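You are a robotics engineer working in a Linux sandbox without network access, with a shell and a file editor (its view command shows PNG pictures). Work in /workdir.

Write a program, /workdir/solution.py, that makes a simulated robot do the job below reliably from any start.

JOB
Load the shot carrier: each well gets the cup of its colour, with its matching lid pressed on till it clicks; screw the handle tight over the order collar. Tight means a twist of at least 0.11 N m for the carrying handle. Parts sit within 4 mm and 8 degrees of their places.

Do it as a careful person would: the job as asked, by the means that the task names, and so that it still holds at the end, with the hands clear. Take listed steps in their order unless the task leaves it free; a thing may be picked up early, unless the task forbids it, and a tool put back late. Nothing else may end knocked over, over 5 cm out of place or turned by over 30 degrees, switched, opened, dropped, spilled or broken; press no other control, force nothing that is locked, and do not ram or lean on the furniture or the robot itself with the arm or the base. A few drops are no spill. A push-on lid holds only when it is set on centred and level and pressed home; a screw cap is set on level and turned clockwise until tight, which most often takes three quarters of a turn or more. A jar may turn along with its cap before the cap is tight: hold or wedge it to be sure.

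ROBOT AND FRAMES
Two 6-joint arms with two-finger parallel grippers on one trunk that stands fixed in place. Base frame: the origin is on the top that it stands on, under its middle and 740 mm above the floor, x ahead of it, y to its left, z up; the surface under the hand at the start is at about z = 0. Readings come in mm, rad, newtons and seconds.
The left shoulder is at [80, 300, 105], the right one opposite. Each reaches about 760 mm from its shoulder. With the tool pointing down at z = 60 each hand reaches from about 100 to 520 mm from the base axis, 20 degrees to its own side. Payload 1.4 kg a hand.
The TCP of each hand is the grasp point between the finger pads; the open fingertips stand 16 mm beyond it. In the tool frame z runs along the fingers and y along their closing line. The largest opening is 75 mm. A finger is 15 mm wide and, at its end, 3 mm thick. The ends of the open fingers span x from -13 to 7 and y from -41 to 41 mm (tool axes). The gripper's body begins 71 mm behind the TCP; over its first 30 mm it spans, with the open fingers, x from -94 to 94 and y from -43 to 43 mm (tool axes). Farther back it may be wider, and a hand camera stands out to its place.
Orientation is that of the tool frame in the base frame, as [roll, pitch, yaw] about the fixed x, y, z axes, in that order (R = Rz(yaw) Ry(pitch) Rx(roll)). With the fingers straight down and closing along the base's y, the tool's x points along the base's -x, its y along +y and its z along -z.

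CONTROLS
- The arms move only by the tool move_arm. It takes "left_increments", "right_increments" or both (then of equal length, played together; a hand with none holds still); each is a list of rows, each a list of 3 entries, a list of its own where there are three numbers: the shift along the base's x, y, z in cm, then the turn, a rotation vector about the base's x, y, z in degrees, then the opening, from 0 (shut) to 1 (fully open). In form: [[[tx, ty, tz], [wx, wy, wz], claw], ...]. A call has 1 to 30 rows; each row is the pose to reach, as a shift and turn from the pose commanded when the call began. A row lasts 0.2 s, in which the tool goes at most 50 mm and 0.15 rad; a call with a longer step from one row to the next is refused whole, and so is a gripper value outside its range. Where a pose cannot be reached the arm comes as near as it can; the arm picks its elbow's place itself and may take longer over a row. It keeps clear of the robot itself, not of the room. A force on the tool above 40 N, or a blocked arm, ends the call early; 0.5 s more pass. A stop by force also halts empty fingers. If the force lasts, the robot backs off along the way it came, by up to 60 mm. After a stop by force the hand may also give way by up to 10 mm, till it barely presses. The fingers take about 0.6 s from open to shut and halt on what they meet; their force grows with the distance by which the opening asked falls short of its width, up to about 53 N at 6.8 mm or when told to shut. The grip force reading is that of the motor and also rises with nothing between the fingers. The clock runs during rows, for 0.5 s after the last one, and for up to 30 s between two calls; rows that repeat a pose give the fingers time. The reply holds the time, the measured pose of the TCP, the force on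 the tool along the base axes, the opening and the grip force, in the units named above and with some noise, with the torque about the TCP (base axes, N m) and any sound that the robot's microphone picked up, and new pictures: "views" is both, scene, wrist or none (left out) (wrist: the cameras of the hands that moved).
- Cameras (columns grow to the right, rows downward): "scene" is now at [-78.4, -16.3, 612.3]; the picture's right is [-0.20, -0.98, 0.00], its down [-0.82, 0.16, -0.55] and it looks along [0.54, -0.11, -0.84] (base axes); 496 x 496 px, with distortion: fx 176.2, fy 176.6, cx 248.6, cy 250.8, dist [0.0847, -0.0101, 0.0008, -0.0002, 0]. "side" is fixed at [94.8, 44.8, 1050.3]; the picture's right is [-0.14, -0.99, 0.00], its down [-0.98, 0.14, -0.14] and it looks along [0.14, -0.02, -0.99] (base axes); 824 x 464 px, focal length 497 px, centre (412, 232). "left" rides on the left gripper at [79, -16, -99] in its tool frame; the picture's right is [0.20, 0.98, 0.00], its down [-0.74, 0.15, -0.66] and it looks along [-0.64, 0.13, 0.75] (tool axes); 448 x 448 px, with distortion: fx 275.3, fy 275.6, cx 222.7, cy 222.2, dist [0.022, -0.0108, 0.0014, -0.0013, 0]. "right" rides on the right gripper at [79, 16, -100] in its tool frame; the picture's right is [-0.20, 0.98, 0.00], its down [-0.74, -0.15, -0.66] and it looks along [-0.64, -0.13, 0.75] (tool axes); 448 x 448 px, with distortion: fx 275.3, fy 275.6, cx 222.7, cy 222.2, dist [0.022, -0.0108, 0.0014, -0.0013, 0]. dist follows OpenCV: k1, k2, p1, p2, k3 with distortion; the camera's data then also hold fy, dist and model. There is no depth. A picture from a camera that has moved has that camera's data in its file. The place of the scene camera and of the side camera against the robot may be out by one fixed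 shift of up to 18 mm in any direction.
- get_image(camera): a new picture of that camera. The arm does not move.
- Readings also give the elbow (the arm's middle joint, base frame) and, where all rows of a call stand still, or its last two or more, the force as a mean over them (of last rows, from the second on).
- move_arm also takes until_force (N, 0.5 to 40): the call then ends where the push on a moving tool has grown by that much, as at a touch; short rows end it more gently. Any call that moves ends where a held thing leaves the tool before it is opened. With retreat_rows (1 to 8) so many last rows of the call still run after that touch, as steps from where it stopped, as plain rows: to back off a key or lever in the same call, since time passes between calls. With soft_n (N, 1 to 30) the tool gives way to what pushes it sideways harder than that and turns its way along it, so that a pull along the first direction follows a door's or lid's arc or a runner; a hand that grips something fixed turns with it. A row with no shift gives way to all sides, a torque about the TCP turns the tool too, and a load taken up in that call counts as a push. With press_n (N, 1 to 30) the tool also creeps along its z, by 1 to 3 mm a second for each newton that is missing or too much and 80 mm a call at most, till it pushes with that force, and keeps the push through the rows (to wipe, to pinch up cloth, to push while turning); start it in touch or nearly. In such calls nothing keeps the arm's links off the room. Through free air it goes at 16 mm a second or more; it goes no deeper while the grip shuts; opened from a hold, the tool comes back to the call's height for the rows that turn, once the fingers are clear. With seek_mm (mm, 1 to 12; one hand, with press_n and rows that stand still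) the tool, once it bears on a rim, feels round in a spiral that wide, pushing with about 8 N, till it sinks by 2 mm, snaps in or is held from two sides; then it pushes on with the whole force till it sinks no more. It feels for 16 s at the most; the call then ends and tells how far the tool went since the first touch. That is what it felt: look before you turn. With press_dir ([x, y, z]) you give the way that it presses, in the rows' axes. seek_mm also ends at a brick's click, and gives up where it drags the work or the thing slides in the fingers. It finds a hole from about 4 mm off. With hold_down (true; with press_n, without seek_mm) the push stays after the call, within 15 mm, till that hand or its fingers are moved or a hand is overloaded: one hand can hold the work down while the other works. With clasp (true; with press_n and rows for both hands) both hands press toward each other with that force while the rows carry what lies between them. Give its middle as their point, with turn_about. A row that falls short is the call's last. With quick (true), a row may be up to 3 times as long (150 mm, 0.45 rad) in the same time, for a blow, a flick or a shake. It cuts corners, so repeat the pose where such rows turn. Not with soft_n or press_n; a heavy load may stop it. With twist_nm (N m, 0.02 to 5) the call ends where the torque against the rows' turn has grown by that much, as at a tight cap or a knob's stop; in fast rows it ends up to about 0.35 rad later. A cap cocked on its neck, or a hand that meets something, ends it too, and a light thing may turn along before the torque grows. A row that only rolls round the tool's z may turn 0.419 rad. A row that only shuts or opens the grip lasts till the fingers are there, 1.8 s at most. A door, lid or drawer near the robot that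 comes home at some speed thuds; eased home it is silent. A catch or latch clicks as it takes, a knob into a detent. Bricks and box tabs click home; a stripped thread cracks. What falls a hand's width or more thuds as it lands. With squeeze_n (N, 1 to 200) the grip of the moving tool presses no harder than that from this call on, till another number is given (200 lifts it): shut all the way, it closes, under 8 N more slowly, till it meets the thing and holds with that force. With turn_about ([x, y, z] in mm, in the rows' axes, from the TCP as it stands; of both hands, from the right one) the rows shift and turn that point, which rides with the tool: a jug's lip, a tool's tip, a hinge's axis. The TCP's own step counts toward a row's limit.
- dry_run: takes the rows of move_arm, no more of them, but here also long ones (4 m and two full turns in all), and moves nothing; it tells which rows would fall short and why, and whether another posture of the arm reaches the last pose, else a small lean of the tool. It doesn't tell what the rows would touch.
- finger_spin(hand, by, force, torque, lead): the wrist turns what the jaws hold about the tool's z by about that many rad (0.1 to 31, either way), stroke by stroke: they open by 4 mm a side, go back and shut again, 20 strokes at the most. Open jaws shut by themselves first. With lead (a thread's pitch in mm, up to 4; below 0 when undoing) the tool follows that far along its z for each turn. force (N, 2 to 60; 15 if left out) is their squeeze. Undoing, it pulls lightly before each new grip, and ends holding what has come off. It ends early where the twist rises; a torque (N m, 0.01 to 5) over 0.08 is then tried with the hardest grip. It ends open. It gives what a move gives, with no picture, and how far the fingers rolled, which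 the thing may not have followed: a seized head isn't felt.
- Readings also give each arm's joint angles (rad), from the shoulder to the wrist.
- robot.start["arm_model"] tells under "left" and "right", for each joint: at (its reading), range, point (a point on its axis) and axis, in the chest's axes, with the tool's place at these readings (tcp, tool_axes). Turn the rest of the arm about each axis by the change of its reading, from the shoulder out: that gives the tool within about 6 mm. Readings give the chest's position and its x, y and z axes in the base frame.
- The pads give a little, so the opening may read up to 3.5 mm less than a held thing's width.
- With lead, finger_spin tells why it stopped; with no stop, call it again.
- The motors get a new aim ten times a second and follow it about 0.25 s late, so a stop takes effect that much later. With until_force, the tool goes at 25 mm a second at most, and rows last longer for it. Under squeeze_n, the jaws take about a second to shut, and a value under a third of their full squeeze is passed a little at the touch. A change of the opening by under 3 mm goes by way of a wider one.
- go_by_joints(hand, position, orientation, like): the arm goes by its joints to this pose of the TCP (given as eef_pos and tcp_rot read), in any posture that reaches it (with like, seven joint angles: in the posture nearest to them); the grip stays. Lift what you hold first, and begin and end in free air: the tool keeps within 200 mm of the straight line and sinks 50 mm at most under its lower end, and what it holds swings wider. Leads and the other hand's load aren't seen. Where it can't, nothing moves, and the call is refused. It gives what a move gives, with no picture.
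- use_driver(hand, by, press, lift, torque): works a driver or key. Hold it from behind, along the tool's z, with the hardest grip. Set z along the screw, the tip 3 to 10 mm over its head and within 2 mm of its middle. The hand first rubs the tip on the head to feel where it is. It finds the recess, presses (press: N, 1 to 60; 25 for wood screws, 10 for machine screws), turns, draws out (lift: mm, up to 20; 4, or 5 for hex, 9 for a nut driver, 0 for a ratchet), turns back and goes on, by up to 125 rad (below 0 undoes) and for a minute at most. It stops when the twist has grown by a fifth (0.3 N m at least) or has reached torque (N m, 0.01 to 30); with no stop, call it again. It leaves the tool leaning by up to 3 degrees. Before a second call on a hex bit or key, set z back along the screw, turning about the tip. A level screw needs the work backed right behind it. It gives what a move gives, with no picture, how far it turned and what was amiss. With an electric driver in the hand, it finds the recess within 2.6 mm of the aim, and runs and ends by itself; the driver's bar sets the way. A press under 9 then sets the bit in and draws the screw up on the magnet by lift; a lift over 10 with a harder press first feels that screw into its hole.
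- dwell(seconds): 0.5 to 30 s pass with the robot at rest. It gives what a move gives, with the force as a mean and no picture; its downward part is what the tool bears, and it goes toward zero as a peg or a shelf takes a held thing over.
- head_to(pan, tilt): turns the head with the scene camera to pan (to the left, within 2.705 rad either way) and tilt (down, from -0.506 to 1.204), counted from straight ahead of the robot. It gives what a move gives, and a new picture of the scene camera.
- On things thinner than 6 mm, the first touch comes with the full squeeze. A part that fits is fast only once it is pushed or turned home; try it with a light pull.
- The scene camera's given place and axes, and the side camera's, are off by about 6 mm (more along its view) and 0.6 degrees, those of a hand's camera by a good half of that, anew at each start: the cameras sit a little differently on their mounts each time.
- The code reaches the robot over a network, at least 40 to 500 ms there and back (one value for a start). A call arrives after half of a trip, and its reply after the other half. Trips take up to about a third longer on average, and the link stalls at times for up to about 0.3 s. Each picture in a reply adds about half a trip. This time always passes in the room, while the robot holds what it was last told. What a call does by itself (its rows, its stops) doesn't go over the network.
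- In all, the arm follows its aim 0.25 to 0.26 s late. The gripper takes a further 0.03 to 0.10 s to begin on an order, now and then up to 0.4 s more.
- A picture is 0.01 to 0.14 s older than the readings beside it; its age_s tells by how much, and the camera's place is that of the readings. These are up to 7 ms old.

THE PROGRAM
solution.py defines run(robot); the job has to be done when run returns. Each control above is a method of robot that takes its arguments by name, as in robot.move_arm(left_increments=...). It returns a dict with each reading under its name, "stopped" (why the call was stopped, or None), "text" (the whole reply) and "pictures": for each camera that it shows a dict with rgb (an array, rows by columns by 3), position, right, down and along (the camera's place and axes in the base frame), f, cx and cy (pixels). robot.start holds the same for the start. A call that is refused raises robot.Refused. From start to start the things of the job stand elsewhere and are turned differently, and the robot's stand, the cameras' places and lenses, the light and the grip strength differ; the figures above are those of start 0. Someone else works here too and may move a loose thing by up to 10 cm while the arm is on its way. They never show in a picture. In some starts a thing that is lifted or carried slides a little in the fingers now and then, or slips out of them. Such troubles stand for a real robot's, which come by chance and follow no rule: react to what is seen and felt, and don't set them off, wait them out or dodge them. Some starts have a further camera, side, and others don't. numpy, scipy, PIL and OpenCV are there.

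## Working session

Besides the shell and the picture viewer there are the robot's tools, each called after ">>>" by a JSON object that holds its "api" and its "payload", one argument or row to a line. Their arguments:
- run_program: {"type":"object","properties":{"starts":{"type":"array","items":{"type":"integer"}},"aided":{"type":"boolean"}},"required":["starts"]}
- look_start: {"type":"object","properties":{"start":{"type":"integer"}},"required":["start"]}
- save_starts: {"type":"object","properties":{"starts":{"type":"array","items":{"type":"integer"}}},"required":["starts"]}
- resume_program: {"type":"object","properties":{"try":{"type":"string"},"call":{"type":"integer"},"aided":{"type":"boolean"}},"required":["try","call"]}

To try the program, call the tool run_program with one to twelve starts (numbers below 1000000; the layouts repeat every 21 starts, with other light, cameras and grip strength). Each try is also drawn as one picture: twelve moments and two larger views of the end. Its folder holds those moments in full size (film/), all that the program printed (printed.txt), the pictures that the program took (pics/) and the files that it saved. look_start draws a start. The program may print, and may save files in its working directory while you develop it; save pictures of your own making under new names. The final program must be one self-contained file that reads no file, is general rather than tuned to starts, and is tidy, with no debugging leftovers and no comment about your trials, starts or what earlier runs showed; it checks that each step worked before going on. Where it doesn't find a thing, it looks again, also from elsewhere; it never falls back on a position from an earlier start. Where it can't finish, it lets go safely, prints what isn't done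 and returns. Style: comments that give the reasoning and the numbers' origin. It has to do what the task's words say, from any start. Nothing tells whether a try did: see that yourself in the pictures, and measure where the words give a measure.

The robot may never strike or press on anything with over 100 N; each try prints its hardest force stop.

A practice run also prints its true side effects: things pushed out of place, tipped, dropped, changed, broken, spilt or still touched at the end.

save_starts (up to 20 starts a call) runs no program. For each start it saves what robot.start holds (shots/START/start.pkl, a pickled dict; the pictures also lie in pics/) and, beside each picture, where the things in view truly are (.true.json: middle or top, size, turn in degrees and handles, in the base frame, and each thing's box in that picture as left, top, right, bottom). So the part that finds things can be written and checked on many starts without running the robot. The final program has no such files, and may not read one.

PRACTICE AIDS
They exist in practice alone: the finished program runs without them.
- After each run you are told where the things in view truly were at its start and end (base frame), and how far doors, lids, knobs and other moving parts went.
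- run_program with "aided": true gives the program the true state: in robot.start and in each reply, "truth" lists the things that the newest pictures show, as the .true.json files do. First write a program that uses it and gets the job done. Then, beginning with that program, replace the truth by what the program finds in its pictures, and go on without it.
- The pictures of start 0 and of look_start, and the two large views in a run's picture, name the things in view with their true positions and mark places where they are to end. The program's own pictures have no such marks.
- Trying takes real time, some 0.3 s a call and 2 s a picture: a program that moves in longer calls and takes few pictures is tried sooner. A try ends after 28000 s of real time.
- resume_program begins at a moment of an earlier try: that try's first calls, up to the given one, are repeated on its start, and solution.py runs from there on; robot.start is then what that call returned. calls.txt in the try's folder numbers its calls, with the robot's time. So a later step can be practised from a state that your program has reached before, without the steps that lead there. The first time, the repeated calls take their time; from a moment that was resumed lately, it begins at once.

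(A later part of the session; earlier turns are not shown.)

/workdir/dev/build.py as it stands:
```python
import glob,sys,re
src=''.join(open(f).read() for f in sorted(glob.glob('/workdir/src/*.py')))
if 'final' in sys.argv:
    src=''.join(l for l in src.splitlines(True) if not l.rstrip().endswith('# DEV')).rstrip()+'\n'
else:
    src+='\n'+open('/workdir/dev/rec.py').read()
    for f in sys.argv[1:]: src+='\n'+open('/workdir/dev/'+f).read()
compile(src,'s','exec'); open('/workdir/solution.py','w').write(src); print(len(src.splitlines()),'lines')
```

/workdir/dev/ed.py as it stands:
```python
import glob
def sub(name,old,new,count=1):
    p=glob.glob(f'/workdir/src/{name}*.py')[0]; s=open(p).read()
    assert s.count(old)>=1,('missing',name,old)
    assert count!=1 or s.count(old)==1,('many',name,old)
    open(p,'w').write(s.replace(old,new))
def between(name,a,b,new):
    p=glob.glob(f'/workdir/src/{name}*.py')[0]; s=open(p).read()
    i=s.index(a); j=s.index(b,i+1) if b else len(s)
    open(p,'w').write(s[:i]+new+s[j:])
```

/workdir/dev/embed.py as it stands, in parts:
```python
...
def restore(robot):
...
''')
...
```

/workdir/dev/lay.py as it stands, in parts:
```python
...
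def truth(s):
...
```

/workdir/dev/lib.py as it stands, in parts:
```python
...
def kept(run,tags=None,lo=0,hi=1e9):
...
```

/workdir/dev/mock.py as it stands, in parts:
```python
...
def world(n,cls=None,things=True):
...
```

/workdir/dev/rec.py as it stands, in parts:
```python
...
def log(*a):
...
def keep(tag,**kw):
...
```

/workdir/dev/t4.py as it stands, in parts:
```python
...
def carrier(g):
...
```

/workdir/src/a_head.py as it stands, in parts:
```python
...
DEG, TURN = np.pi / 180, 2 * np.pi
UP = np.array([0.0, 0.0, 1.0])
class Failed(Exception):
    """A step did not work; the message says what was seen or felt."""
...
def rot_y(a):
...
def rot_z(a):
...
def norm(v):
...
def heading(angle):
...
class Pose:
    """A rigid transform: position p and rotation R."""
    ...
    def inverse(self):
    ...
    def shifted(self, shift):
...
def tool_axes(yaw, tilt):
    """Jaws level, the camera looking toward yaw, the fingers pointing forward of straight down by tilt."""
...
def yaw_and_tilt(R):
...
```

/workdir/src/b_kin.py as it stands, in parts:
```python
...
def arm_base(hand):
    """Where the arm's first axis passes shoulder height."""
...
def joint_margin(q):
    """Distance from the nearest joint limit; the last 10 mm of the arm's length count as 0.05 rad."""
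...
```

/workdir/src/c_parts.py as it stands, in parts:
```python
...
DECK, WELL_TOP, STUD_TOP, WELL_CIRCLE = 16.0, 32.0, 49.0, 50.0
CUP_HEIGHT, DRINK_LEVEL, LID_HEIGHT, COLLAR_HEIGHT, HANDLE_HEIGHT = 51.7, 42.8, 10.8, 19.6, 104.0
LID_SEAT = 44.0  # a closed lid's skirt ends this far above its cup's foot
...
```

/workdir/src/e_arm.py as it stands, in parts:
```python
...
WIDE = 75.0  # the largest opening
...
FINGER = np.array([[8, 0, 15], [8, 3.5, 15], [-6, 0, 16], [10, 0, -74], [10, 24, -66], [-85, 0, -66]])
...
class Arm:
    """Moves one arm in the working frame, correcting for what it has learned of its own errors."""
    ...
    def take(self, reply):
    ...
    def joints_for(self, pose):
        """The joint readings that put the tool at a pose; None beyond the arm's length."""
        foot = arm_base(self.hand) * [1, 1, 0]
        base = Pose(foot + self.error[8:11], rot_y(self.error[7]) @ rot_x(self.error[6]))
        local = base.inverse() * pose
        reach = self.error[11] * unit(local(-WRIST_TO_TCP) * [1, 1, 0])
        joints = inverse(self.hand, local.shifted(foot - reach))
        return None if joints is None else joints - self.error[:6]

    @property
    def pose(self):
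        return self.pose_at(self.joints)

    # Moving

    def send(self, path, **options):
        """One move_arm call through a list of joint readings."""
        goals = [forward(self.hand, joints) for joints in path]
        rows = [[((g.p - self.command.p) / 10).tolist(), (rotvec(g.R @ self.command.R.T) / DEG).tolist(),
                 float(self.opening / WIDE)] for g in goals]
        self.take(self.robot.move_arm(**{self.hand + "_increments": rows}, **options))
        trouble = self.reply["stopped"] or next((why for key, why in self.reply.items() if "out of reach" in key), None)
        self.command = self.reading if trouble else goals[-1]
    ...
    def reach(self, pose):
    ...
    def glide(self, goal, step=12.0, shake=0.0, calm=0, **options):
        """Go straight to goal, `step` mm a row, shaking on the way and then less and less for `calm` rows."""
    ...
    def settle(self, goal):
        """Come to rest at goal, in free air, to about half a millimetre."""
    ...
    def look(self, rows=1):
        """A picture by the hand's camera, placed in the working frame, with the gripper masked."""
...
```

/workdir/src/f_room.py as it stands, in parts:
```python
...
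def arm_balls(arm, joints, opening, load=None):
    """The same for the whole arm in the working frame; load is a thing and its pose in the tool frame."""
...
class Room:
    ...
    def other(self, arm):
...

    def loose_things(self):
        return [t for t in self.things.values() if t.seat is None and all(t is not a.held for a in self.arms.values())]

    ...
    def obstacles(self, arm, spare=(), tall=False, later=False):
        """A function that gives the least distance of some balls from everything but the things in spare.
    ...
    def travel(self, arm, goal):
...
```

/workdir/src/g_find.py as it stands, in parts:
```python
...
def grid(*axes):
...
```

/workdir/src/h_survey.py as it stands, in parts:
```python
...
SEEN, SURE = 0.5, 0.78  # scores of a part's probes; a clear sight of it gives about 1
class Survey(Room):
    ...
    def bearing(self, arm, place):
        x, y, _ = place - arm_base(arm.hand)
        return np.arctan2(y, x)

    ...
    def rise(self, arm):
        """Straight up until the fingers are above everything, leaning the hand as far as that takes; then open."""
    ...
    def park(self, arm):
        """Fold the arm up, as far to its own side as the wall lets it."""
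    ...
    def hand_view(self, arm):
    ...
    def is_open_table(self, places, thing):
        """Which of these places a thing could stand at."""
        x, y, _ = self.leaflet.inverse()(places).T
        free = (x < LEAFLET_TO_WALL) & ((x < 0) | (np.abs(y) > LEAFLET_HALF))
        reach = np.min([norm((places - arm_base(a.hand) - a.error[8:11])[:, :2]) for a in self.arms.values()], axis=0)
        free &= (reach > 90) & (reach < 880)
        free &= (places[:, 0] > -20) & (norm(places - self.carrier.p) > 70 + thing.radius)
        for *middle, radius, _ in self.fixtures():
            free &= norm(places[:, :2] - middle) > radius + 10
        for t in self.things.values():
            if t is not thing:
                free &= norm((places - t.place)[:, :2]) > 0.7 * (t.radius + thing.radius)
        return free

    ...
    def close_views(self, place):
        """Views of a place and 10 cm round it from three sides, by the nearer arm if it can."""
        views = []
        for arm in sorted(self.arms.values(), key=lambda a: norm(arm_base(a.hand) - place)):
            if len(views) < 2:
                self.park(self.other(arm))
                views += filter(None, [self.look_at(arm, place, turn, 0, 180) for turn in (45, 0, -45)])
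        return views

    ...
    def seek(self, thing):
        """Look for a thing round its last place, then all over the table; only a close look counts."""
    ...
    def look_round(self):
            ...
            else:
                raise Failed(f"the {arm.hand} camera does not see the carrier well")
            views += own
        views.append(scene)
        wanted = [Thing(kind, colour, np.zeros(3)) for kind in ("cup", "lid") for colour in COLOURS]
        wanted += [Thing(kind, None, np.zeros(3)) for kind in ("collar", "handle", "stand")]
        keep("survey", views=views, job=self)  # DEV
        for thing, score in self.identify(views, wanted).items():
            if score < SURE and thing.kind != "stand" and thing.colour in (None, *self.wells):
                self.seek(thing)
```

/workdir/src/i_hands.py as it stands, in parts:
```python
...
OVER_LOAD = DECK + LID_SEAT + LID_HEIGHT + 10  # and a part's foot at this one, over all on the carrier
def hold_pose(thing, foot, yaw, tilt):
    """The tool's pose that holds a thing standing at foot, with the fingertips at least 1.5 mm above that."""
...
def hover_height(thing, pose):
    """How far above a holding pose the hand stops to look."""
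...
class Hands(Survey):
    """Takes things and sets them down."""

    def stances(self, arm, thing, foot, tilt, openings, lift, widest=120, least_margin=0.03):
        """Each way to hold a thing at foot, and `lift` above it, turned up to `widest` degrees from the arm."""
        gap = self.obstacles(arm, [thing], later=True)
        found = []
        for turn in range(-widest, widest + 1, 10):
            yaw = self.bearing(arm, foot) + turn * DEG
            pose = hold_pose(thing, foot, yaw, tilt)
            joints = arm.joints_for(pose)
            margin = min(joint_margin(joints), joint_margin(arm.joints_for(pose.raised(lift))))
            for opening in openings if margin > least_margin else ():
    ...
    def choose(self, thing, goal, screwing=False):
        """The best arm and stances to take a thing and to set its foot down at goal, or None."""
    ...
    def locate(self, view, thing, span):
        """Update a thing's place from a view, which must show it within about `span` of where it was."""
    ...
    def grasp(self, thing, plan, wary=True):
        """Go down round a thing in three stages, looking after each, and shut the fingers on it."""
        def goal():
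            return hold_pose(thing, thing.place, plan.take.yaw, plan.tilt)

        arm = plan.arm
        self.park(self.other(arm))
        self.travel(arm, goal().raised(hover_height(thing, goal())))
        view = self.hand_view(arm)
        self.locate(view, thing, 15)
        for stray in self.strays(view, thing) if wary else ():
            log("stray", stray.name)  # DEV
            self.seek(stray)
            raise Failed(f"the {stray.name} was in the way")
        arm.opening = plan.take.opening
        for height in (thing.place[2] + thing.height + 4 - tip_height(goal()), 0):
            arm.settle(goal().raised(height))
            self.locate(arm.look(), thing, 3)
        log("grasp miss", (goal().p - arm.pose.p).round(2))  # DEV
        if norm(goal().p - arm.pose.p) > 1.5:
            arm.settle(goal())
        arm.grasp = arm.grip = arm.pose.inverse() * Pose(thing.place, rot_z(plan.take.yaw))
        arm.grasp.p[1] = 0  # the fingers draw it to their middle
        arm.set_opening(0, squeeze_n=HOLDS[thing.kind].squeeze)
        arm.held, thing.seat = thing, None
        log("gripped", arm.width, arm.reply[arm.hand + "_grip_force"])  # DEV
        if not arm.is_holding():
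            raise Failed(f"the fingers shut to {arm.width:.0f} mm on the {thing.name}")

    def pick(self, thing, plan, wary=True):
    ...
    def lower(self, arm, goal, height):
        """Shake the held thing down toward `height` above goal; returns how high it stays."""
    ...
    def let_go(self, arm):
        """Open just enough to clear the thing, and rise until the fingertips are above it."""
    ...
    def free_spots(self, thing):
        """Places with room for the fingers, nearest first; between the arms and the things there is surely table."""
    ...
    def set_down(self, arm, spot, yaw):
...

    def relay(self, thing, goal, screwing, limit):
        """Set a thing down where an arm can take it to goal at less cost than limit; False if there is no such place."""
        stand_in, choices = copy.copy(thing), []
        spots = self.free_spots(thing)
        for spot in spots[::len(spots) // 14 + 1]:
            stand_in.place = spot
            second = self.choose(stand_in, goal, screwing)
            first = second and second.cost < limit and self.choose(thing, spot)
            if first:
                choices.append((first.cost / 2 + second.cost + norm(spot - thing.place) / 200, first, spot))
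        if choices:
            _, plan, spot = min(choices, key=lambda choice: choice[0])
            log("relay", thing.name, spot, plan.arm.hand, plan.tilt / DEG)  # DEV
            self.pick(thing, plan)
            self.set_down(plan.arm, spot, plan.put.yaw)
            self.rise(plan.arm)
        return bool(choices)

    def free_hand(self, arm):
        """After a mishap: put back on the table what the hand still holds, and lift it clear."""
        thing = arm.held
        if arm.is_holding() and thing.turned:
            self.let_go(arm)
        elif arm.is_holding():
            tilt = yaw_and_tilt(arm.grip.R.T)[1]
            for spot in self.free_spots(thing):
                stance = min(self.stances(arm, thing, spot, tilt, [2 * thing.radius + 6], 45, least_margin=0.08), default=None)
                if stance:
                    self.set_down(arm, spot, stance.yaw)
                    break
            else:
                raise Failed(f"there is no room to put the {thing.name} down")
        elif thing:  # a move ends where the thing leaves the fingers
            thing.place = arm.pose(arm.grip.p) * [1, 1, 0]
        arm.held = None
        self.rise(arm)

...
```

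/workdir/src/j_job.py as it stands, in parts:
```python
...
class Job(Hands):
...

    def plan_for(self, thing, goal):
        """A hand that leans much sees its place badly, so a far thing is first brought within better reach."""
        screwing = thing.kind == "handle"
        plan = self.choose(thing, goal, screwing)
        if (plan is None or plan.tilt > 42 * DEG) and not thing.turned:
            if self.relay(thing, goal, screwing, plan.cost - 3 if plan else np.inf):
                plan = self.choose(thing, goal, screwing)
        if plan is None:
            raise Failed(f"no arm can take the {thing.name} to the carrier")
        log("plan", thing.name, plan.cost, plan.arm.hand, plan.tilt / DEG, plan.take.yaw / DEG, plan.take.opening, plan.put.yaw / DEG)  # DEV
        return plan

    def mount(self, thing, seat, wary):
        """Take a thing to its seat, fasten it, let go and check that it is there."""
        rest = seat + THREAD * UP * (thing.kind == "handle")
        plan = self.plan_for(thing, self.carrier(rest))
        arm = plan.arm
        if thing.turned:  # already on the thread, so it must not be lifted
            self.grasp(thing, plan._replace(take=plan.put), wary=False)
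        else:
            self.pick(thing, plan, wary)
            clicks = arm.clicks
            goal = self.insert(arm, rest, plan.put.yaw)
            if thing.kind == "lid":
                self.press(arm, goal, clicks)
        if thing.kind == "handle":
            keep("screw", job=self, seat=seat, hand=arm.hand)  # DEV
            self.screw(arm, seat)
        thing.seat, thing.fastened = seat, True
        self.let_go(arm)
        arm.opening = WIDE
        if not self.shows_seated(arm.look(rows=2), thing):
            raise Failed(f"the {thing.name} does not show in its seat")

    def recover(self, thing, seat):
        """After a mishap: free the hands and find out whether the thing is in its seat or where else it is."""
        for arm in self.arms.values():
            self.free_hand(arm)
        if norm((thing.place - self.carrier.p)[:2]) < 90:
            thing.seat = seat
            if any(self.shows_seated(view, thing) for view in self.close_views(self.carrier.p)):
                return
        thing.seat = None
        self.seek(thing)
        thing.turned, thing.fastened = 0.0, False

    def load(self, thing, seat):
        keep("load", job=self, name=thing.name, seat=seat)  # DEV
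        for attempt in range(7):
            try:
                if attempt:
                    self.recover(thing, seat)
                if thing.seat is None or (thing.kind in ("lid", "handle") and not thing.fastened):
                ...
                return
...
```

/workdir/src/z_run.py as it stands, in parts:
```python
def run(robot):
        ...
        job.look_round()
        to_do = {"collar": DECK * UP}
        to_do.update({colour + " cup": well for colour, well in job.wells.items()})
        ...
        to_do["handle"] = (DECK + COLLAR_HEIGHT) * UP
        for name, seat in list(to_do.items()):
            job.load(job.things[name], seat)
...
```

View /workdir/out/m.png

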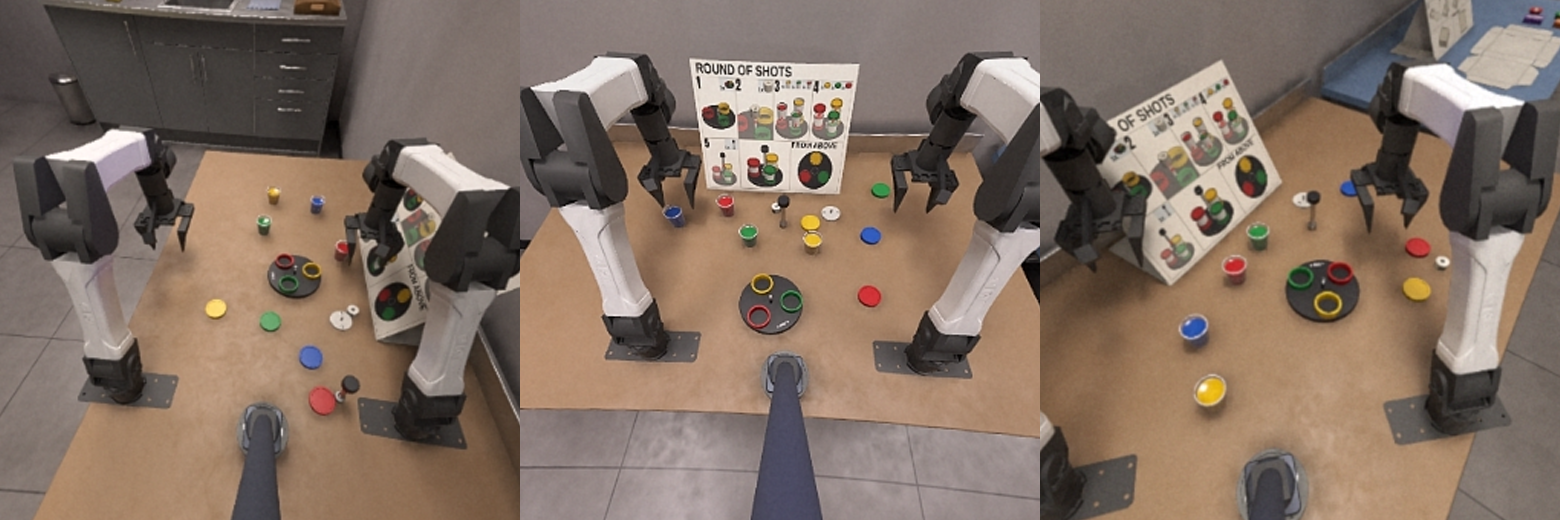

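```bash
cd /workdir/dev; cat > /tmp/e3.py <<'EOF'
from ed import *
between('i_','    def relay(self','    def free_hand(','''    def rearrange(self, moved, wanted, limit):
        """Set a thing down elsewhere, so that the plan which `wanted` makes costs less than limit; False if no place will do."""
        home, choices = moved.place, []
        spots = self.free_spots(moved)
        for spot in spots[::len(spots) // 14 + 1]:
            first = self.choose(moved, spot)
            moved.place = spot
            second = first and wanted()
            moved.place = home
            if second and second.cost < limit:
                choices.append((first.cost / 2 + second.cost + norm(spot - home) / 200, first, spot))
        if choices:
            _, plan, spot = min(choices, key=lambda choice: choice[0])
            log("relay", moved.name, spot, plan.arm.hand, plan.tilt / DEG)  # DEV
            self.pick(moved, plan)
            self.set_down(plan.arm, spot, plan.put.yaw)
            self.rise(plan.arm)
        return bool(choices)

    def pinch_pose(self, arm, thing):
        """The pose that gets the fingertips farthest round the top of a far thing.

        The hand may lean until its camera meets the table.  Tips that end half a radius short of the middle
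        bear at 30 degrees, where the pads' friction still holds.
        """
        gap, yaw = self.obstacles(arm, [thing], later=True), self.bearing(arm, thing.place)
        for short, tilt in grid(np.arange(-5, 0.55 * thing.radius), np.arange(35, 72) * DEG):
            axes = tool_axes(yaw, tilt)
            pose = Pose(thing.place + (thing.height - 5) * UP - short * heading(yaw) - axes @ FINGER[0], axes)
            joints = arm.joints_for(pose)
            if joint_margin(joints) > 0.005 and gap(arm_balls(arm, joints, WIDE) - [0, 0, thing.place[2], 0]) > 0:
                log("pinch", short, tilt / DEG, joints)  # DEV
                return pose
        raise Failed(f"no arm can take the {thing.name}")

    def draw_near(self, arm, thing):
        """Creep up to a far thing with the arm stretched out, pinch it and carry it closer, just off the table."""
        self.target = thing
        self.park(self.other(arm))
        back = -heading(self.bearing(arm, thing.place))
        pose = self.pinch_pose(arm, thing)
        self.travel(arm, Pose(pose.p + 60 * back + 50 * UP, pose.R @ rot_y(8 * DEG)))
        self.locate(self.hand_view(arm), thing, 20)
        arm.settle(self.pinch_pose(arm, thing).shifted(30 * back + 25 * UP))
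        self.locate(arm.look(), thing, 3)
        pose = self.pinch_pose(arm, thing)
        arm.glide(pose.shifted(25 * back + 4 * UP), step=4)
        arm.settle(pose)
        keep("pinch", view=arm.look(), solids=thing.solids, pose=Pose(thing.place), name=thing.name)  # DEV
        log("pinch miss", (pose.p - arm.pose.p).round(1), arm.reply[arm.hand + "_force"])  # DEV
        self.shut(arm, thing, yaw_and_tilt(pose.R)[0])
        gap = self.obstacles(arm)
        way = list(itertools.takewhile(lambda p: gap(arm_balls(arm, arm.reach(p), arm.width, (thing, arm.grip))) > 0,
                                       [pose.shifted(far * back + 7 * UP) for far in range(10, 131, 10)]))
        if not way:
            raise Failed(f"there is no room to draw the {thing.name} nearer")
        arm.glide(pose.shifted(2 * back + 7 * UP), step=2, shake=0.5)
        arm.glide(way[-1], step=6, shake=0.4)
        self.lower(arm, way[-1], -10)
        self.let_go(arm)
        thing.place[2] = 0
        self.rise(arm)

''')
sub('i_','''        arm.grasp = arm.grip = arm.pose.inverse() * Pose(thing.place, rot_z(plan.take.yaw))
''','''        self.shut(arm, thing, plan.take.yaw)

    def shut(self, arm, thing, yaw):
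        arm.grasp = arm.grip = arm.pose.inverse() * Pose(thing.place, rot_z(yaw))
''')
sub('i_','''        arm = plan.arm
        self.park(self.other(arm))
''','''        arm, self.target = plan.arm, thing
        self.park(self.other(arm))
''')
sub('i_','''    """Takes things and sets them down."""
''','''    """Takes things and sets them down."""

    target = None  # the thing that a hand last went for
''')
between('j_','    def plan_for(','    def mount(','''    def plan_for(self, thing, goal):
        """A plan to take a thing to goal, after bringing it nearer or clearing its neighbours away if need be."""
        def wanted():
            return self.choose(thing, goal, screwing=thing.kind == "handle")

        nearest = min(self.arms.values(), key=lambda arm: norm(thing.place - arm_base(arm.hand)))
        plan = wanted()
        if plan is None and norm(thing.place - arm_base(nearest.hand)) > 620:
            self.draw_near(nearest, thing)
            plan = wanted()
        # A hand that leans much sees its place badly.
        if (plan is None or plan.tilt > 42 * DEG) and not thing.turned:
            parts = sorted(filter(self.belongs, self.loose_things()), key=lambda t: norm(t.place - thing.place))
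            if any(self.rearrange(t, wanted, plan.cost - 3 if plan else np.inf) for t in parts[:1 if plan else 4]):
                plan = wanted()
        if plan is None:
            raise Failed(f"no arm can take the {thing.name} to the carrier")
        log("plan", thing.name, plan.cost, plan.arm.hand, plan.tilt / DEG, plan.take.yaw / DEG, plan.take.opening, plan.put.yaw / DEG)  # DEV
        return plan

''')
sub('j_','''            self.free_hand(arm)
        if norm(''','''            self.free_hand(arm)
        if self.target is not thing and self.target in self.loose_things():
            self.seek(self.target)
        if norm(''')
sub('h_','''            if score < SURE and thing.kind != "stand" and thing.colour in (None, *self.wells):''','''            if score < SURE and self.belongs(thing):''')
sub('f_','''    def loose_things(self):''','''    def belongs(self, thing):
        return thing.kind != "stand" and thing.colour in (None, *self.wells)

    def loose_things(self):''')
sub('h_','''        x, y, _ = place - arm_base(arm.hand)
''','''        x, y, _ = place - arm.base
''')
sub('h_','(places - arm_base(a.hand) - a.error[8:11])','(places - a.base)')
sub('h_','norm(arm_base(a.hand) - place)','norm(a.base - place)')
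sub('j_','arm_base(arm.hand)','arm.base'); sub('j_','arm_base(nearest.hand)','nearest.base')
sub('e_','''    # Moving
''','''    @property
    def base(self):
        return arm_base(self.hand) + self.error[8:11]

    # Moving
''')
sub('j_','''    def load(self, thing, seat):''','''    def seats(self):
        """Each part's seat in the leaflet's order; of one kind the near ones go first, which clears the way to the far ones."""
        seats = {"collar": DECK * UP}
        for kind, height in (("cup", 0), ("lid", LID_SEAT)):
            parts = [self.things[f"{colour} {kind}"] for colour in self.wells]
            parts.sort(key=lambda t: min(norm(t.place - arm.base) for arm in self.arms.values()))
            seats.update({t.name: self.wells[t.colour] + height * UP for t in parts})
        return {**seats, "handle": (DECK + COLLAR_HEIGHT) * UP}

    def load(self, thing, seat):''')
between('z_','        to_do = {"collar"','        for name, seat','        to_do = job.seats()\n')
EOF
PYTHONPATH=. python3 /tmp/e3.py; python3 build.py; cat > t30.py <<'EOF'
from mock import *
import lib
lib.log=lambda *a: print('   ',*a) if a[0] in('pinch','relay','plan') else None
Hands.locate=lambda *a:1; Hands.measure_grip=lambda *a:1; Hands.strays=lambda *a:[]; Arm.is_holding=lambda s: s.held is not None
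for n,name,gone in ((9,'collar',[]),(11,'green lid',['red cup','green cup','yellow cup','collar','red lid','yellow lid']),(1,'yellow cup',['collar','red cup','green cup'])):
    job=world(n,Job); print(n,list(job.seats())); t=time.time()
    for g in gone: del job.things[g]
    try: job.plan_for(job.things[name],job.carrier([0,50,16]))
    except Failed as e: print(e)
    print(job.things[name].place,time.time()-t)
print([truth(n)['yellow shot cup']['centre'] for n in (1,22)])
EOF
python3 t30.py
```

```text
1731 lines
9 ['collar', 'green cup', 'yellow cup', 'red cup', 'red lid', 'yellow lid', 'green lid', 'handle']
no arm can take the collar to the carrier
[488.  46.   0.] 29.73265266418457
11 ['collar', 'yellow cup', 'red cup', 'green cup', 'yellow lid', 'red lid', 'green lid', 'handle']
    pinch -5.0 48.0 [-0.15  1.22  0.52  0.57  1.57 -0.  ]
    pinch -5.0 48.0 [-0.15  1.22  0.52  0.57  1.57 -0.  ]
    pinch -5.0 48.0 [-0.15  1.22  0.52  0.57  1.57 -0.  ]
    plan green lid 36.693608528775144 right 29.999999999999996 -8.420695532015642 75.0 19.21975614345304
[ 593.4  -378.96    0.  ] 0.5303385257720947
1 ['collar', 'red cup', 'green cup', 'yellow cup', 'red lid', 'yellow lid', 'green lid', 'handle']
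    pinch 13.0 67.0 [0.36 1.32 0.4  0.25 1.57 0.  ]
    pinch 13.0 67.0 [0.36 1.32 0.4  0.25 1.57 0.  ]
    pinch 13.0 67.0 [0.36 1.32 0.4  0.25 1.57 0.  ]
    relay yellow cup [ 360. -180.    0.] left 45.0
    plan yellow cup 14.033479602574506 right 20.0 21.801409486351844 74.0 32.410372045475846
[ 360. -180.    0.] 7.92286229133606
[[767.0, 37.0, 26.0], [767.0, 37.0, 26.0]]
```

```bash
cd /workdir/dev; cat > t31.py <<'EOF'
from mock import *
job=world(9,Job); th=job.things['collar']; goal=job.carrier([0,0,16])
def table(th,goal):
  for h,a in job.arms.items():
    o=[]
    for t in range(0,56,5):
        tilt=t*DEG; hover=hover_height(th,hold_pose(th,th.place,0,tilt))
        tk=min(job.stances(a,th,th.place,tilt,[51,38],hover),default=None); pt=min(job.stances(a,th,goal,tilt,[32],OVER_LOAD-16),default=None)
        o.append(f'{t}:'+'/'.join(f'{s.cost:.0f}' if s else '-' for s in (tk,pt)))
    print(h,*o)
table(th,goal); h=job.things.pop('handle'); table(th,goal); job.things['handle']=h
print(len(job.free_spots(h)),job.free_spots(h)[::3,:2].tolist())
EOF
python3 t31.py
```

```text
left 0:-/24 5:-/23 10:-/22 15:-/22 20:-/22 25:-/22 30:-/21 35:-/21 40:-/21 45:-/21 50:-/24 55:-/31
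right 0:-/23 5:-/23 10:-/23 15:-/23 20:-/22 25:-/21 30:-/21 35:-/21 40:-/21 45:-/21 50:-/21 55:-/31
left 0:-/24 5:-/23 10:-/22 15:8/22 20:5/22 25:5/22 30:5/21 35:5/21 40:5/21 45:8/21 50:-/24 55:-/31
right 0:-/23 5:-/23 10:-/23 15:-/23 20:-/22 25:13/21 30:6/21 35:5/21 40:5/21 45:8/21 50:-/21 55:-/31
114 [[420.0, 30.0], [390.0, 0.0], [510.0, -30.0], [480.0, 120.0], [300.0, 0.0], [300.0, 90.0], [390.0, 180.0], [420.0, -150.0], [390.0, -150.0], [300.0, 150.0], [270.0, 120.0], [300.0, -120.0], [360.0, 210.0], [270.0, 150.0], [330.0, 210.0], [510.0, -180.0], [390.0, 240.0], [300.0, 210.0], [270.0, -150.0], [330.0, 240.0], [210.0, -90.0], [390.0, 270.0], [360.0, 270.0], [480.0, -240.0], [270.0, 240.0], [510.0, -240.0], [360.0, 300.0], [210.0, 210.0], [330.0, 300.0], [150.0, -90.0], [270.0, -240.0], [240.0, 270.0], [300.0, -270.0], [150.0, -150.0], [270.0, -270.0], [240.0, -270.0], [150.0, 240.0], [180.0, -270.0]]
```

```bash
cd /workdir/dev; python3 - <<'EOF'
from ed import *
sub('i_','np.arange(-5, 0.55 * thing.radius)','np.arange(-5, 0.7 * thing.radius)')
sub('i_','(thing.height - 5) * UP - short','(thing.height - 4) * UP - short')
sub('i_','joint_margin(joints) > 0.005 and gap','joint_margin(joints) > 0.003 and gap')
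EOF
sed -i "s/job.carrier(\[0,50,16\])/job.carrier(job.seats0[name])/; s/print(n,list(job.seats()))/job.seats0=job.seats()/" t30.py; python3 t30.py; python3 build.py
```

```text
    relay handle [390. 180.   0.] left 20.0
    plan collar 27.152841933593173 left 20.0 -10.687348988861634 51.0 -56.428672684650266
[488.  46.   0.] 12.46044111251831
    pinch -5.0 48.0 [-0.15  1.22  0.51  0.57  1.57 -0.  ]
    pinch -5.0 48.0 [-0.15  1.22  0.51  0.57  1.57 -0.  ]
    pinch -5.0 48.0 [-0.15  1.22  0.51  0.57  1.57 -0.  ]
    plan green lid 12.787510225355067 right 25.0 -8.420695532015639 75.0 31.805930133456336
[ 593.4  -378.96    0.  ] 0.5487957000732422
    pinch 13.0 67.0 [0.36 1.32 0.4  0.26 1.57 0.  ]
    pinch 13.0 67.0 [0.36 1.32 0.4  0.26 1.57 0.  ]
    pinch 13.0 67.0 [0.36 1.32 0.4  0.26 1.57 0.  ]
    relay yellow cup [ 360. -180.    0.] left 45.0
    plan yellow cup 12.77244085799329 right 10.0 21.80140948635183 74.0 28.4987042791176
[ 360. -180.    0.] 8.117650985717773
[[767.0, 37.0, 26.0], [767.0, 37.0, 26.0]]
1731 lines
```

>>> {"api": "run_program", "payload": {
  "starts": [1,9,11,8],
  "aided": true
}}

```text
start 1: the program ran to its end; ended at 485 s after 202 calls; force stops 0; side effects: none; picture: runs/019_start1/film.png
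truly, at the start (base frame, mm): shot carrier middle [415.0, -53.0, 25.0], turned -169.0 degrees; green shot cup middle [600.0, 57.0, 26.0], turned -107.0 degrees; yellow shot cup middle [767.0, 37.0, 26.0], turned -104.0 degrees; red shot cup middle [511.0, -194.0, 26.0], turned -122.0 degrees; order collar middle [309.0, -210.0, 10.0], turned 114.0 degrees; green shot lid middle [255.0, 5.0, 6.0], turned -146.0 degrees; yellow shot lid middle [276.0, 154.0, 6.0], turned -166.0 degrees; red shot lid middle [76.0, -123.0, 6.0], turned -44.0 degrees; carrying handle middle [87.0, -160.0, 52.0], turned 127.0 degrees; leaflet middle [444.0, -357.0, 133.0], turned -180.0 degrees; blue shot lid middle [170.0, -100.0, 6.0], turned 180.0 degrees; blue shot cup middle [730.0, -120.0, 26.0], turned 180.0 degrees
truly, at the end (base frame, mm): shot carrier middle [415.0, -53.0, 25.0], turned -169.0 degrees; green shot cup middle [367.0, -35.0, 42.0], turned -125.0 degrees; yellow shot cup middle [767.0, 37.0, 26.0], turned -104.0 degrees; red shot cup middle [451.0, -20.0, 42.0], turned -99.0 degrees; order collar middle [415.0, -52.0, 26.0], turned 169.0 degrees; green shot lid middle [255.0, 5.0, 6.0], turned -146.0 degrees; yellow shot lid middle [276.0, 154.0, 6.0], turned -166.0 degrees; red shot lid middle [76.0, -123.0, 6.0], turned -44.0 degrees; carrying handle middle [87.0, -160.0, 52.0], turned 127.0 degrees; blue shot lid middle [170.0, -100.0, 6.0], turned 180.0 degrees; leaflet middle [444.0, -357.0, 133.0], turned -180.0 degrees
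Stopped: no arm can take the yellow cup.  Not loaded: yellow cup, red lid, yellow lid, green lid, handle.

start 9: the program ran to its end; ended at 1004 s after 425 calls; force stops 0; side effects: none; picture: runs/019_start9/film.png
truly, at the start (base frame, mm): shot carrier middle [173.0, 41.0, 25.0], turned -60.0 degrees; green shot cup middle [363.0, 114.0, 26.0], turned 12.0 degrees; yellow shot cup middle [346.0, -60.0, 26.0], turned -73.0 degrees; red shot cup middle [470.0, 191.0, 26.0], turned 73.0 degrees; order collar middle [488.0, 46.0, 10.0], turned -8.0 degrees; green shot lid middle [580.0, -279.0, 6.0], turned 94.0 degrees; yellow shot lid middle [438.0, -58.0, 6.0], turned 79.0 degrees; red shot lid middle [207.0, -206.0, 6.0], turned 157.0 degrees; carrying handle middle [430.0, 22.0, 52.0], turned -53.0 degrees; blue shot cup middle [420.0, 330.0, 26.0], turned -90.0 degrees; blue shot lid middle [400.0, -230.0, 6.0], turned -90.0 degrees; leaflet middle [659.0, 60.0, 133.0], turned -90.0 degrees
truly, at the end (base frame, mm): shot carrier middle [173.0, 39.0, 25.0], turned -62.0 degrees; green shot cup middle [171.0, -12.0, 42.0], turned -29.0 degrees; yellow shot cup middle [217.0, 61.0, 42.0], turned -47.0 degrees; red shot cup middle [131.0, 65.0, 42.0], turned 7.0 degrees; order collar middle [173.0, 39.0, 26.0], turned -149.0 degrees; green shot lid middle [171.0, -12.0, 66.0], turned 157.0 degrees; yellow shot lid middle [217.0, 61.0, 66.0], turned 51.0 degrees; red shot lid middle [131.0, 65.0, 66.0], turned -114.0 degrees; carrying handle middle [173.0, 39.0, 88.0], turned -47.0 degrees; blue shot cup middle [420.0, 330.0, 26.0], turned -90.0 degrees; blue shot lid middle [400.0, -230.0, 6.0], turned -90.0 degrees
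The carrier is loaded and its handle is tight.

start 11: the program ran to its end; ended at 988 s after 449 calls; force stops 0; side effects: none; picture: runs/019_start11/film.png
truly, at the start (base frame, mm): shot carrier middle [342.0, -152.0, 25.0], turned 89.0 degrees; green shot cup middle [500.0, -37.0, 26.0], turned -65.0 degrees; yellow shot cup middle [152.0, 80.0, 26.0], turned 142.0 degrees; red shot cup middle [410.0, 22.0, 26.0], turned 158.0 degrees; order collar middle [361.0, -428.0, 10.0], turned 130.0 degrees; green shot lid middle [722.0, -398.0, 6.0], turned 97.0 degrees; yellow shot lid middle [307.0, -349.0, 6.0], turned 65.0 degrees; red shot lid middle [420.0, -398.0, 6.0], turned -51.0 degrees; carrying handle middle [535.0, -171.0, 52.0], turned -166.0 degrees; blue shot cup middle [276.0, 106.0, 26.0], turned -45.0 degrees; leaflet middle [634.0, 88.0, 133.0], turned -43.0 degrees; blue shot lid middle [658.0, -304.0, 6.0], turned -45.0 degrees
truly, at the end (base frame, mm): shot carrier middle [342.0, -152.0, 25.0], turned 89.0 degrees; green shot cup middle [368.0, -110.0, 42.0], turned -64.0 degrees; yellow shot cup middle [292.0, -151.0, 42.0], turned 99.0 degrees; red shot cup middle [365.0, -196.0, 42.0], turned 153.0 degrees; order collar middle [343.0, -152.0, 26.0], turned 132.0 degrees; green shot lid middle [368.0, -110.0, 66.0], turned 137.0 degrees; yellow shot lid middle [292.0, -151.0, 66.0], turned 111.0 degrees; red shot lid middle [365.0, -196.0, 66.0], turned -17.0 degrees; carrying handle middle [342.0, -152.0, 88.0], turned -116.0 degrees; blue shot cup middle [276.0, 106.0, 26.0], turned -45.0 degrees
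The carrier is loaded and its handle is tight.

start 8: the program ran to its end; ended at 939 s after 422 calls; force stops 0; side effects: none; picture: runs/019_start8/film.png
truly, at the start (base frame, mm): shot carrier middle [439.0, 121.0, 25.0], turned -49.0 degrees; green shot cup middle [327.0, 36.0, 26.0], turned -6.0 degrees; yellow shot cup middle [320.0, 230.0, 26.0], turned 175.0 degrees; red shot cup middle [423.0, 347.0, 26.0], turned 84.0 degrees; order collar middle [332.0, -88.0, 10.0], turned 16.0 degrees; green shot lid middle [230.0, -84.0, 6.0], turned -111.0 degrees; yellow shot lid middle [202.0, 137.0, 6.0], turned -136.0 degrees; red shot lid middle [110.0, 99.0, 6.0], turned -64.0 degrees; carrying handle middle [51.0, -136.0, 52.0], turned -106.0 degrees; blue shot lid middle [191.0, -163.0, 6.0], turned -135.0 degrees; blue shot cup middle [601.0, 219.0, 26.0], turned -135.0 degrees; leaflet middle [566.0, -117.0, 133.0], turned -138.0 degrees
truly, at the end (base frame, mm): shot carrier middle [442.0, 117.0, 25.0], turned -58.0 degrees; green shot cup middle [443.0, 67.0, 42.0], turned -1.0 degrees; yellow shot cup middle [483.0, 143.0, 42.0], turned 163.0 degrees; red shot cup middle [397.0, 140.0, 42.0], turned 39.0 degrees; order collar middle [442.0, 117.0, 26.0], turned 58.0 degrees; green shot lid middle [443.0, 67.0, 66.0], turned -84.0 degrees; yellow shot lid middle [483.0, 143.0, 66.0], turned -114.0 degrees; red shot lid middle [397.0, 140.0, 66.0], turned -30.0 degrees; carrying handle middle [442.0, 117.0, 88.0], turned 46.0 degrees; blue shot lid middle [191.0, -163.0, 6.0], turned -135.0 degrees; blue shot cup middle [601.0, 219.0, 26.0], turned -135.0 degrees; leaflet middle [566.0, -117.0, 133.0], turned -138.0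 degrees
The carrier is loaded and its handle is tight.
```

```bash
cd /workdir/dev; ./s 19 | awk '!seen[substr($0,index($0,"]"))]++' | head -50; ./o 19:11 settle | grep -B1 -A12 "\] pinch" | head -16 | cut -c1-140; ./o 19:8 | grep "\] screw" | awk 'NR%6==0' | cut -c1-120;  ./o 19:8 | grep "\] screw" | tail -5 | cut -c1-120
cat > t32.py <<'EOF'
from mock import *
k=[k for k in kept(sys.argv[1],['load']) if k.name=='yellow cup'][0]; job=k.job; th=job.things[k.name]; a=job.arms['left']
print(th.place,norm((th.place-a.base)[:2]),(a.error[:8]/DEG).round(1),a.error[8:12])
for t in range(60,75,2):
    best=None
    for short in range(0,50):
        yaw=job.bearing(a,th.place); axes=tool_axes(yaw,t*DEG); pose=Pose(th.place+(th.height-4)*UP-short*heading(yaw)-axes@FINGER[0],axes); j=a.joints_for(pose)
        if joint_margin(j)>0.003: print(t,short,j,job.obstacles(a,[th],later=True)(arm_balls(a,j,WIDE))); break
EOF
python3 t32.py 19:1
```

```text
== 019_start1/out.txt
[50 107s] found handle [101. -142. 0.] 0.65 T[-11 -2 0] t0
[50 107s] found yellow cup [757. 49. 0.] 0.63 T[13 2 0] t0
[56 127s] seek red lid 0 3 [81. -112. 0.] 0.90 T[-2 5 0] t0
[63 148s] seek green cup 0 3 [601. 74. 0.] 0.81 T[2 -3 0] t0
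[70 167s] seek red cup 0 3 [512. -177. 0.] 0.87 T[1 -2 0] t0
[78 189s] seek handle 0 3 [92. -150. 0.] 0.80 T[-2 6 0] t0
[85 206s] seek yellow cup 0 3 [771. 56. 0.] 0.72 T[-1 -4 0] t0
[164 414s] FAILED no arm can take the yellow cup
[171 426s] seek yellow cup 0 3 [773. 57. 0.] 0.76 T[-2 -8 0] t0
[177 437s] seek yellow cup 0 3 [772. 57. 0.] 0.75 T[0 -7 0] t0
[183 448s] seek yellow cup 0 3 [772. 56. 0.] 0.76 T[0 -7 0] t0
[189 458s] seek yellow cup 0 3 [771. 56. 0.] 0.74 T[0 -6 0] t0
[195 468s] seek yellow cup 0 3 [771. 56. 0.] 0.77 T[0 -7 0] t0
[201 479s] seek yellow cup 0 3 [772. 56. 0.] 0.76 T[0 -6 0] t0
[201 479s] STOPPED no arm can take the yellow cup
== 019_start11/out.txt
[61 135s] seek green cup 0 3 [506. -35. 0.] 0.86 T[-2 -3 0] t0
[68 154s] seek green lid 0 3 [717. -404. 0.] 0.89 T[-6 -4 0] t0
[75 177s] seek red cup 0 3 [411. 28. 0.] 0.86 T[6 -3 0] t0
[445 979s] DONE
== 019_start8/out.txt
[55 116s] found handle [42. -142. 0.] 0.63 T[10 6 0] t0
[61 136s] seek red cup 0 3 [430. 344. 0.] 0.92 T[-2 0 0] t0
[70 161s] seek handle 0 3 [49. -138. 0.] 0.90 T[2 1 0] t0
== 019_start9/out.txt
[59 134s] seek handle 0 3 [433. 22. 0.] 1.00 T[-3 2 0] t0
[65 151s] seek red cup 0 3 [473. 195. 0.] 0.93 T[-5 -2 0] t0
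[159 420s] FAILED the red lid is not where it was
[168 446s] seek red lid 0 3 [219. -258. 0.] 0.96 T[-2 3 0] t0
[223 544s] seated? red lid 0.96 71 0.60 T[-1 -1 0] t0
[223 544s] pinch -5.00 48.00 [-0.15 1.26 0.42 0.61 1.57 -0.02]
[225 552s] locate green lid 1.00 78 [-4.7 -0.3 3.5] [712.4 -404.5 3.5] T[-1 -5 -3] t0
[225 552s] pinch -5.00 47.00 [-0.15 1.26 0.4 0.65 1.57 -0.02]
[227 556s] locate green lid 0.99 75 [-0.7 0.8 0.5] [711.7 -403.7 4. ] T[-1 -5 -4] t0
[227 556s] pinch -5.00 47.00 [-0.15 1.25 0.43 0.64 1.57 -0.02]
[230 563s] pinch miss [-0.7 0.9 -2.3] [-4, 0.5, -1.4]
[231 565s] gripped 54.20 27.80
[234 574s] lowered to -10 [0.1 1.2 -8.9] [-0.5, -0.2, 2] T[3 -5 -9] t1
[236 577s] let go green lid T[3 -6 0] t0
[238 581s] plan green lid 20.36 right 25.00 -10.16 75.00 30.37
[240 585s] locate green lid 0.99 76 [4.8 -3.2 1.5] [587.8 -382.5 1.5] T[-2 -3 -2] t0
[242 590s] locate green lid 0.99 76 [-0.5 1.2 -0. ] [587.3 -381.3 1.5] T[-1 -4 -2] t0
[244 594s] locate green lid 0.99 75 [-0.3 -0.4 0.3] [587. -381.7 1.9] T[-1 -4 -2] t0
[244 594s] grasp miss [0.05 -0.99 1.53]
[246 600s] gripped 54.20 28.50
[264 638s] screw 130 T 0.01 drag -0.39 lag 0.05 [-2.9, 1.3, -1.4] z39 t0 y-50 c[439, 121, -49]
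[282 673s] screw 270 T 0.06 drag -0.25 lag 0.89 [-1.5, 0.3, 1.6] z39 t1 y170 c[439, 121, -49]
[300 708s] screw 410 T 0.04 drag -0.47 lag 0.09 [-3.3, 0.2, 1.1] z38 t0 y30 c[439, 121, -49]
[318 743s] screw 550 T 0.07 drag -0.19 lag 1.30 [-1.1, 0.7, 2.4] z38 t0 y-108 c[439, 121, -49]
[336 777s] screw 690 T 0.07 drag -0.17 lag 1.23 [-1.6, -0.3, 0.7] z38 t0 y115 c[439, 121, -49]
[354 812s] screw 830 T 0.03 drag -0.08 lag 1.16 [-0.3, 0.8, 0] z37 t0 y-23 c[439, 121, -50]
[372 847s] screw 970 T 0.03 drag 0.13 lag 0.70 [-1.9, -0.2, -0.3] z36 t0 y-162 c[440, 120, -50]
[390 880s] screw 1063 T 0.04 drag 0.18 lag 1.18 [-3.7, 2, 2.8] z36 t0 y105 c[440, 120, -50]
[402 897s] screw 1105 T 0.15 drag 1.55 lag 2.52 [-1.5, 1.2, 3.3] z36 t0 y64 c[442, 117, -54]
[400 894s] screw 1098 T 0.09 drag 1.47 lag 2.18 [-1.4, 1.6, 3.5] z36 t0 y71 c[441, 117, -53]
[402 897s] screw 1105 T 0.15 drag 1.55 lag 2.52 [-1.5, 1.2, 3.3] z36 t0 y64 c[442, 117, -54]
[404 900s] screw 1110 T 0.23 drag 1.82 lag 2.47 [-0.5, 1.3, 4.7] z36 t0 y59 c[441, 116, -55]
[412 917s] screw 1117 T 0.17 drag 1.57 lag 0.31 [0.3, -3, 6] z36 t0 y51 c[442, 117, -57]
[414 920s] screw 1124 T 0.37 drag 1.80 lag 1.90 [0.4, -3.9, 5.6] z36 t0 y46 c[442, 117, -58]
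[771.31  55.56   0.  ] 764.7202903443583 [-0.8  0.5 -0.4 -2.2 -0.5  0.8  0.7 -0.4] [-9.15 11.93  2.74 -2.97]
62 43 [ 0.35  1.29  0.39  0.42  1.57 -0.  ] 14.112543520135688
64 36 [ 0.35  1.3   0.39  0.37  1.57 -0.  ] 9.254802932138816
66 29 [ 0.35  1.32  0.38  0.33  1.57 -0.  ] 4.413443979401151
68 22 [ 0.35  1.36  0.34  0.3   1.57 -0.  ] -0.40563488796225755
70 16 [ 0.35  1.37  0.35  0.24  1.57 -0.  ] -5.196562365462903
72 11 [ 0.35  1.36  0.39  0.17  1.57 -0.  ] -9.953501445874423
74 5 [ 0.35  1.4   0.35  0.14  1.57 -0.  ] -14.670656530174341
```

```bash
cd /workdir/dev; python3 - <<'EOF'
from ed import *
between('i_','    def pinch_pose(','    def draw_near(','''    def pinch_pose(self, arm, thing, limit):
        """The pose that gets the fingertips farthest round the top of a far thing, at most `limit` short of its middle."""
        gap, yaw = self.obstacles(arm, [thing], later=True), self.bearing(arm, thing.place)
        for short, tilt in grid(np.arange(-5, limit), np.arange(35, 80) * DEG):  # leaning till the camera nears the table
            axes = tool_axes(yaw, tilt)
            pose = Pose(thing.place + (thing.height - 4) * UP - short * heading(yaw) - axes @ FINGER[0], axes)
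            joints = arm.joints_for(pose)
            if joint_margin(joints) > 0.003 and gap(arm_balls(arm, joints, WIDE) - [0, 0, thing.place[2], 0]) > 0:
                log("pinch", short, tilt / DEG, joints)  # DEV
                return pose
        raise Failed(f"no arm reaches the {thing.name}")

''')
sub('i_','''        pose = self.pinch_pose(arm, thing)
        self.travel''','''        pose = self.pinch_pose(arm, thing, 50)
        self.travel''')
sub('i_','self.pinch_pose(arm, thing).shifted','self.pinch_pose(arm, thing, 50).shifted')
sub('i_','''        pose = self.pinch_pose(arm, thing)
''','''        pose = self.pinch_pose(arm, thing, 0.75 * thing.radius)  # the pads' friction holds to about 45 degrees
''')
EOF
cat > x7.py <<'EOF'
def run(robot):
    S=restore(robot); job=S.job; arm=job.arms['left']; th=job.things['yellow cup']
    job.park(job.other(arm))
    yaw=job.bearing(arm,th.place); P=Pose(th.place-75*heading(yaw)+110*UP,tool_axes(yaw,74*DEG))
    job.travel(arm,P); job.locate(job.hand_view(arm),th,20)
    for z in range(85,30,-5):
        g=Pose([*P.p[:2],z],P.R); arm.glide(g,step=2,shake=0.7,calm=6)
        b=arm_balls(arm,arm.joints,WIDE)
        log(z,(arm.pose.p-g.p).round(1),yaw_and_tilt(arm.pose.R)[1]/DEG,'ball',(b[:-2,2]-b[:-2,3]).min(),arm.reply['left_force'])
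        if z%15==10:
            try: job.locate(arm.look(),th,3)
            except Failed as e: log(e)
        if arm.pose.p[2]-z>7: break
    arm.glide(P)
_run=run
def run(robot):
    try: _run(robot)
    except Exception as e: log(_tb.format_exc())
EOF
python3 embed.py 19:1 load 160; python3 build.py state.py x7.py
```

```text
resume at call 164
1767 lines
```

>>> {"api": "resume_program", "payload": {
  "try": "019_start1",
  "call": 164,
  "aided": true
}}

```text
start 1: the program ran to its end; ended at 440 s after 10 calls; force stops 0; side effects: none; picture: runs/020_start1/film.png
truly, at the start (base frame, mm): shot carrier middle [415.0, -53.0, 25.0], turned -169.0 degrees; green shot cup middle [600.0, 57.0, 26.0], turned -107.0 degrees; yellow shot cup middle [767.0, 37.0, 26.0], turned -104.0 degrees; red shot cup middle [511.0, -194.0, 26.0], turned -122.0 degrees; order collar middle [309.0, -210.0, 10.0], turned 114.0 degrees; green shot lid middle [255.0, 5.0, 6.0], turned -146.0 degrees; yellow shot lid middle [276.0, 154.0, 6.0], turned -166.0 degrees; red shot lid middle [76.0, -123.0, 6.0], turned -44.0 degrees; carrying handle middle [87.0, -160.0, 52.0], turned 127.0 degrees; leaflet middle [444.0, -357.0, 133.0], turned -180.0 degrees; blue shot lid middle [170.0, -100.0, 6.0], turned 180.0 degrees; blue shot cup middle [730.0, -120.0, 26.0], turned 180.0 degrees
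truly, at the end (base frame, mm): shot carrier middle [415.0, -53.0, 25.0], turned -169.0 degrees; green shot cup middle [367.0, -35.0, 42.0], turned -125.0 degrees; yellow shot cup middle [767.0, 37.0, 26.0], turned -104.0 degrees; red shot cup middle [451.0, -20.0, 42.0], turned -99.0 degrees; order collar middle [415.0, -52.0, 26.0], turned 169.0 degrees; green shot lid middle [255.0, 5.0, 6.0], turned -146.0 degrees; yellow shot lid middle [276.0, 154.0, 6.0], turned -166.0 degrees; red shot lid middle [76.0, -123.0, 6.0], turned -44.0 degrees; carrying handle middle [87.0, -160.0, 52.0], turned 127.0 degrees; blue shot cup middle [730.0, -120.0, 26.0], turned 180.0 degrees; blue shot lid middle [170.0, -100.0, 6.0], turned 180.0 degrees; leaflet middle [444.0, -357.0, 133.0], turned -180.0 degrees
```

```bash
cd /workdir/dev; ./o 20 | cut -c1-150 | head -30; python3 show.py 20 locate 0 99 full
```

```text
== /workdir/runs/020_start1/out.txt
[2 421s] locate yellow cup 0.71 104 [52.6 -9. -11.9] [823.9 46.5 -11.9] T[-52 3 12] t0
[3 426s] 85 [2. -1.2 5.8] 74.78 ball 14.94 [-0.7, -0.5, 0.8]
[4 427s] locate yellow cup 0.51 56 [3.6 2.1 9.3] [827.5 48.6 -2.6] T[-56 1 3] t0
[5 430s] 80 [1.4 -2.1 4.9] 74.90 ball 8.80 [-1.2, 0.1, 0.2]
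[6 432s] 75 [2.1 -1.5 5.3] 75.01 ball 4.00 [-0.3, -1, 0.7]
[7 435s] 70 [1.7 -2.5 6.4] 75.01 ball 0.02 [8.2, -2.3, -0.5]
[8 436s] locate yellow cup 0.46 31 [3. -1.4 5.2] [830.5 47.2 2.6] T[-59 2 -3] t0
[9 438s] 65 [2.9 -1. 7.6] 75.19 ball -4.12 [0.9, -1, 0.7]
3
```

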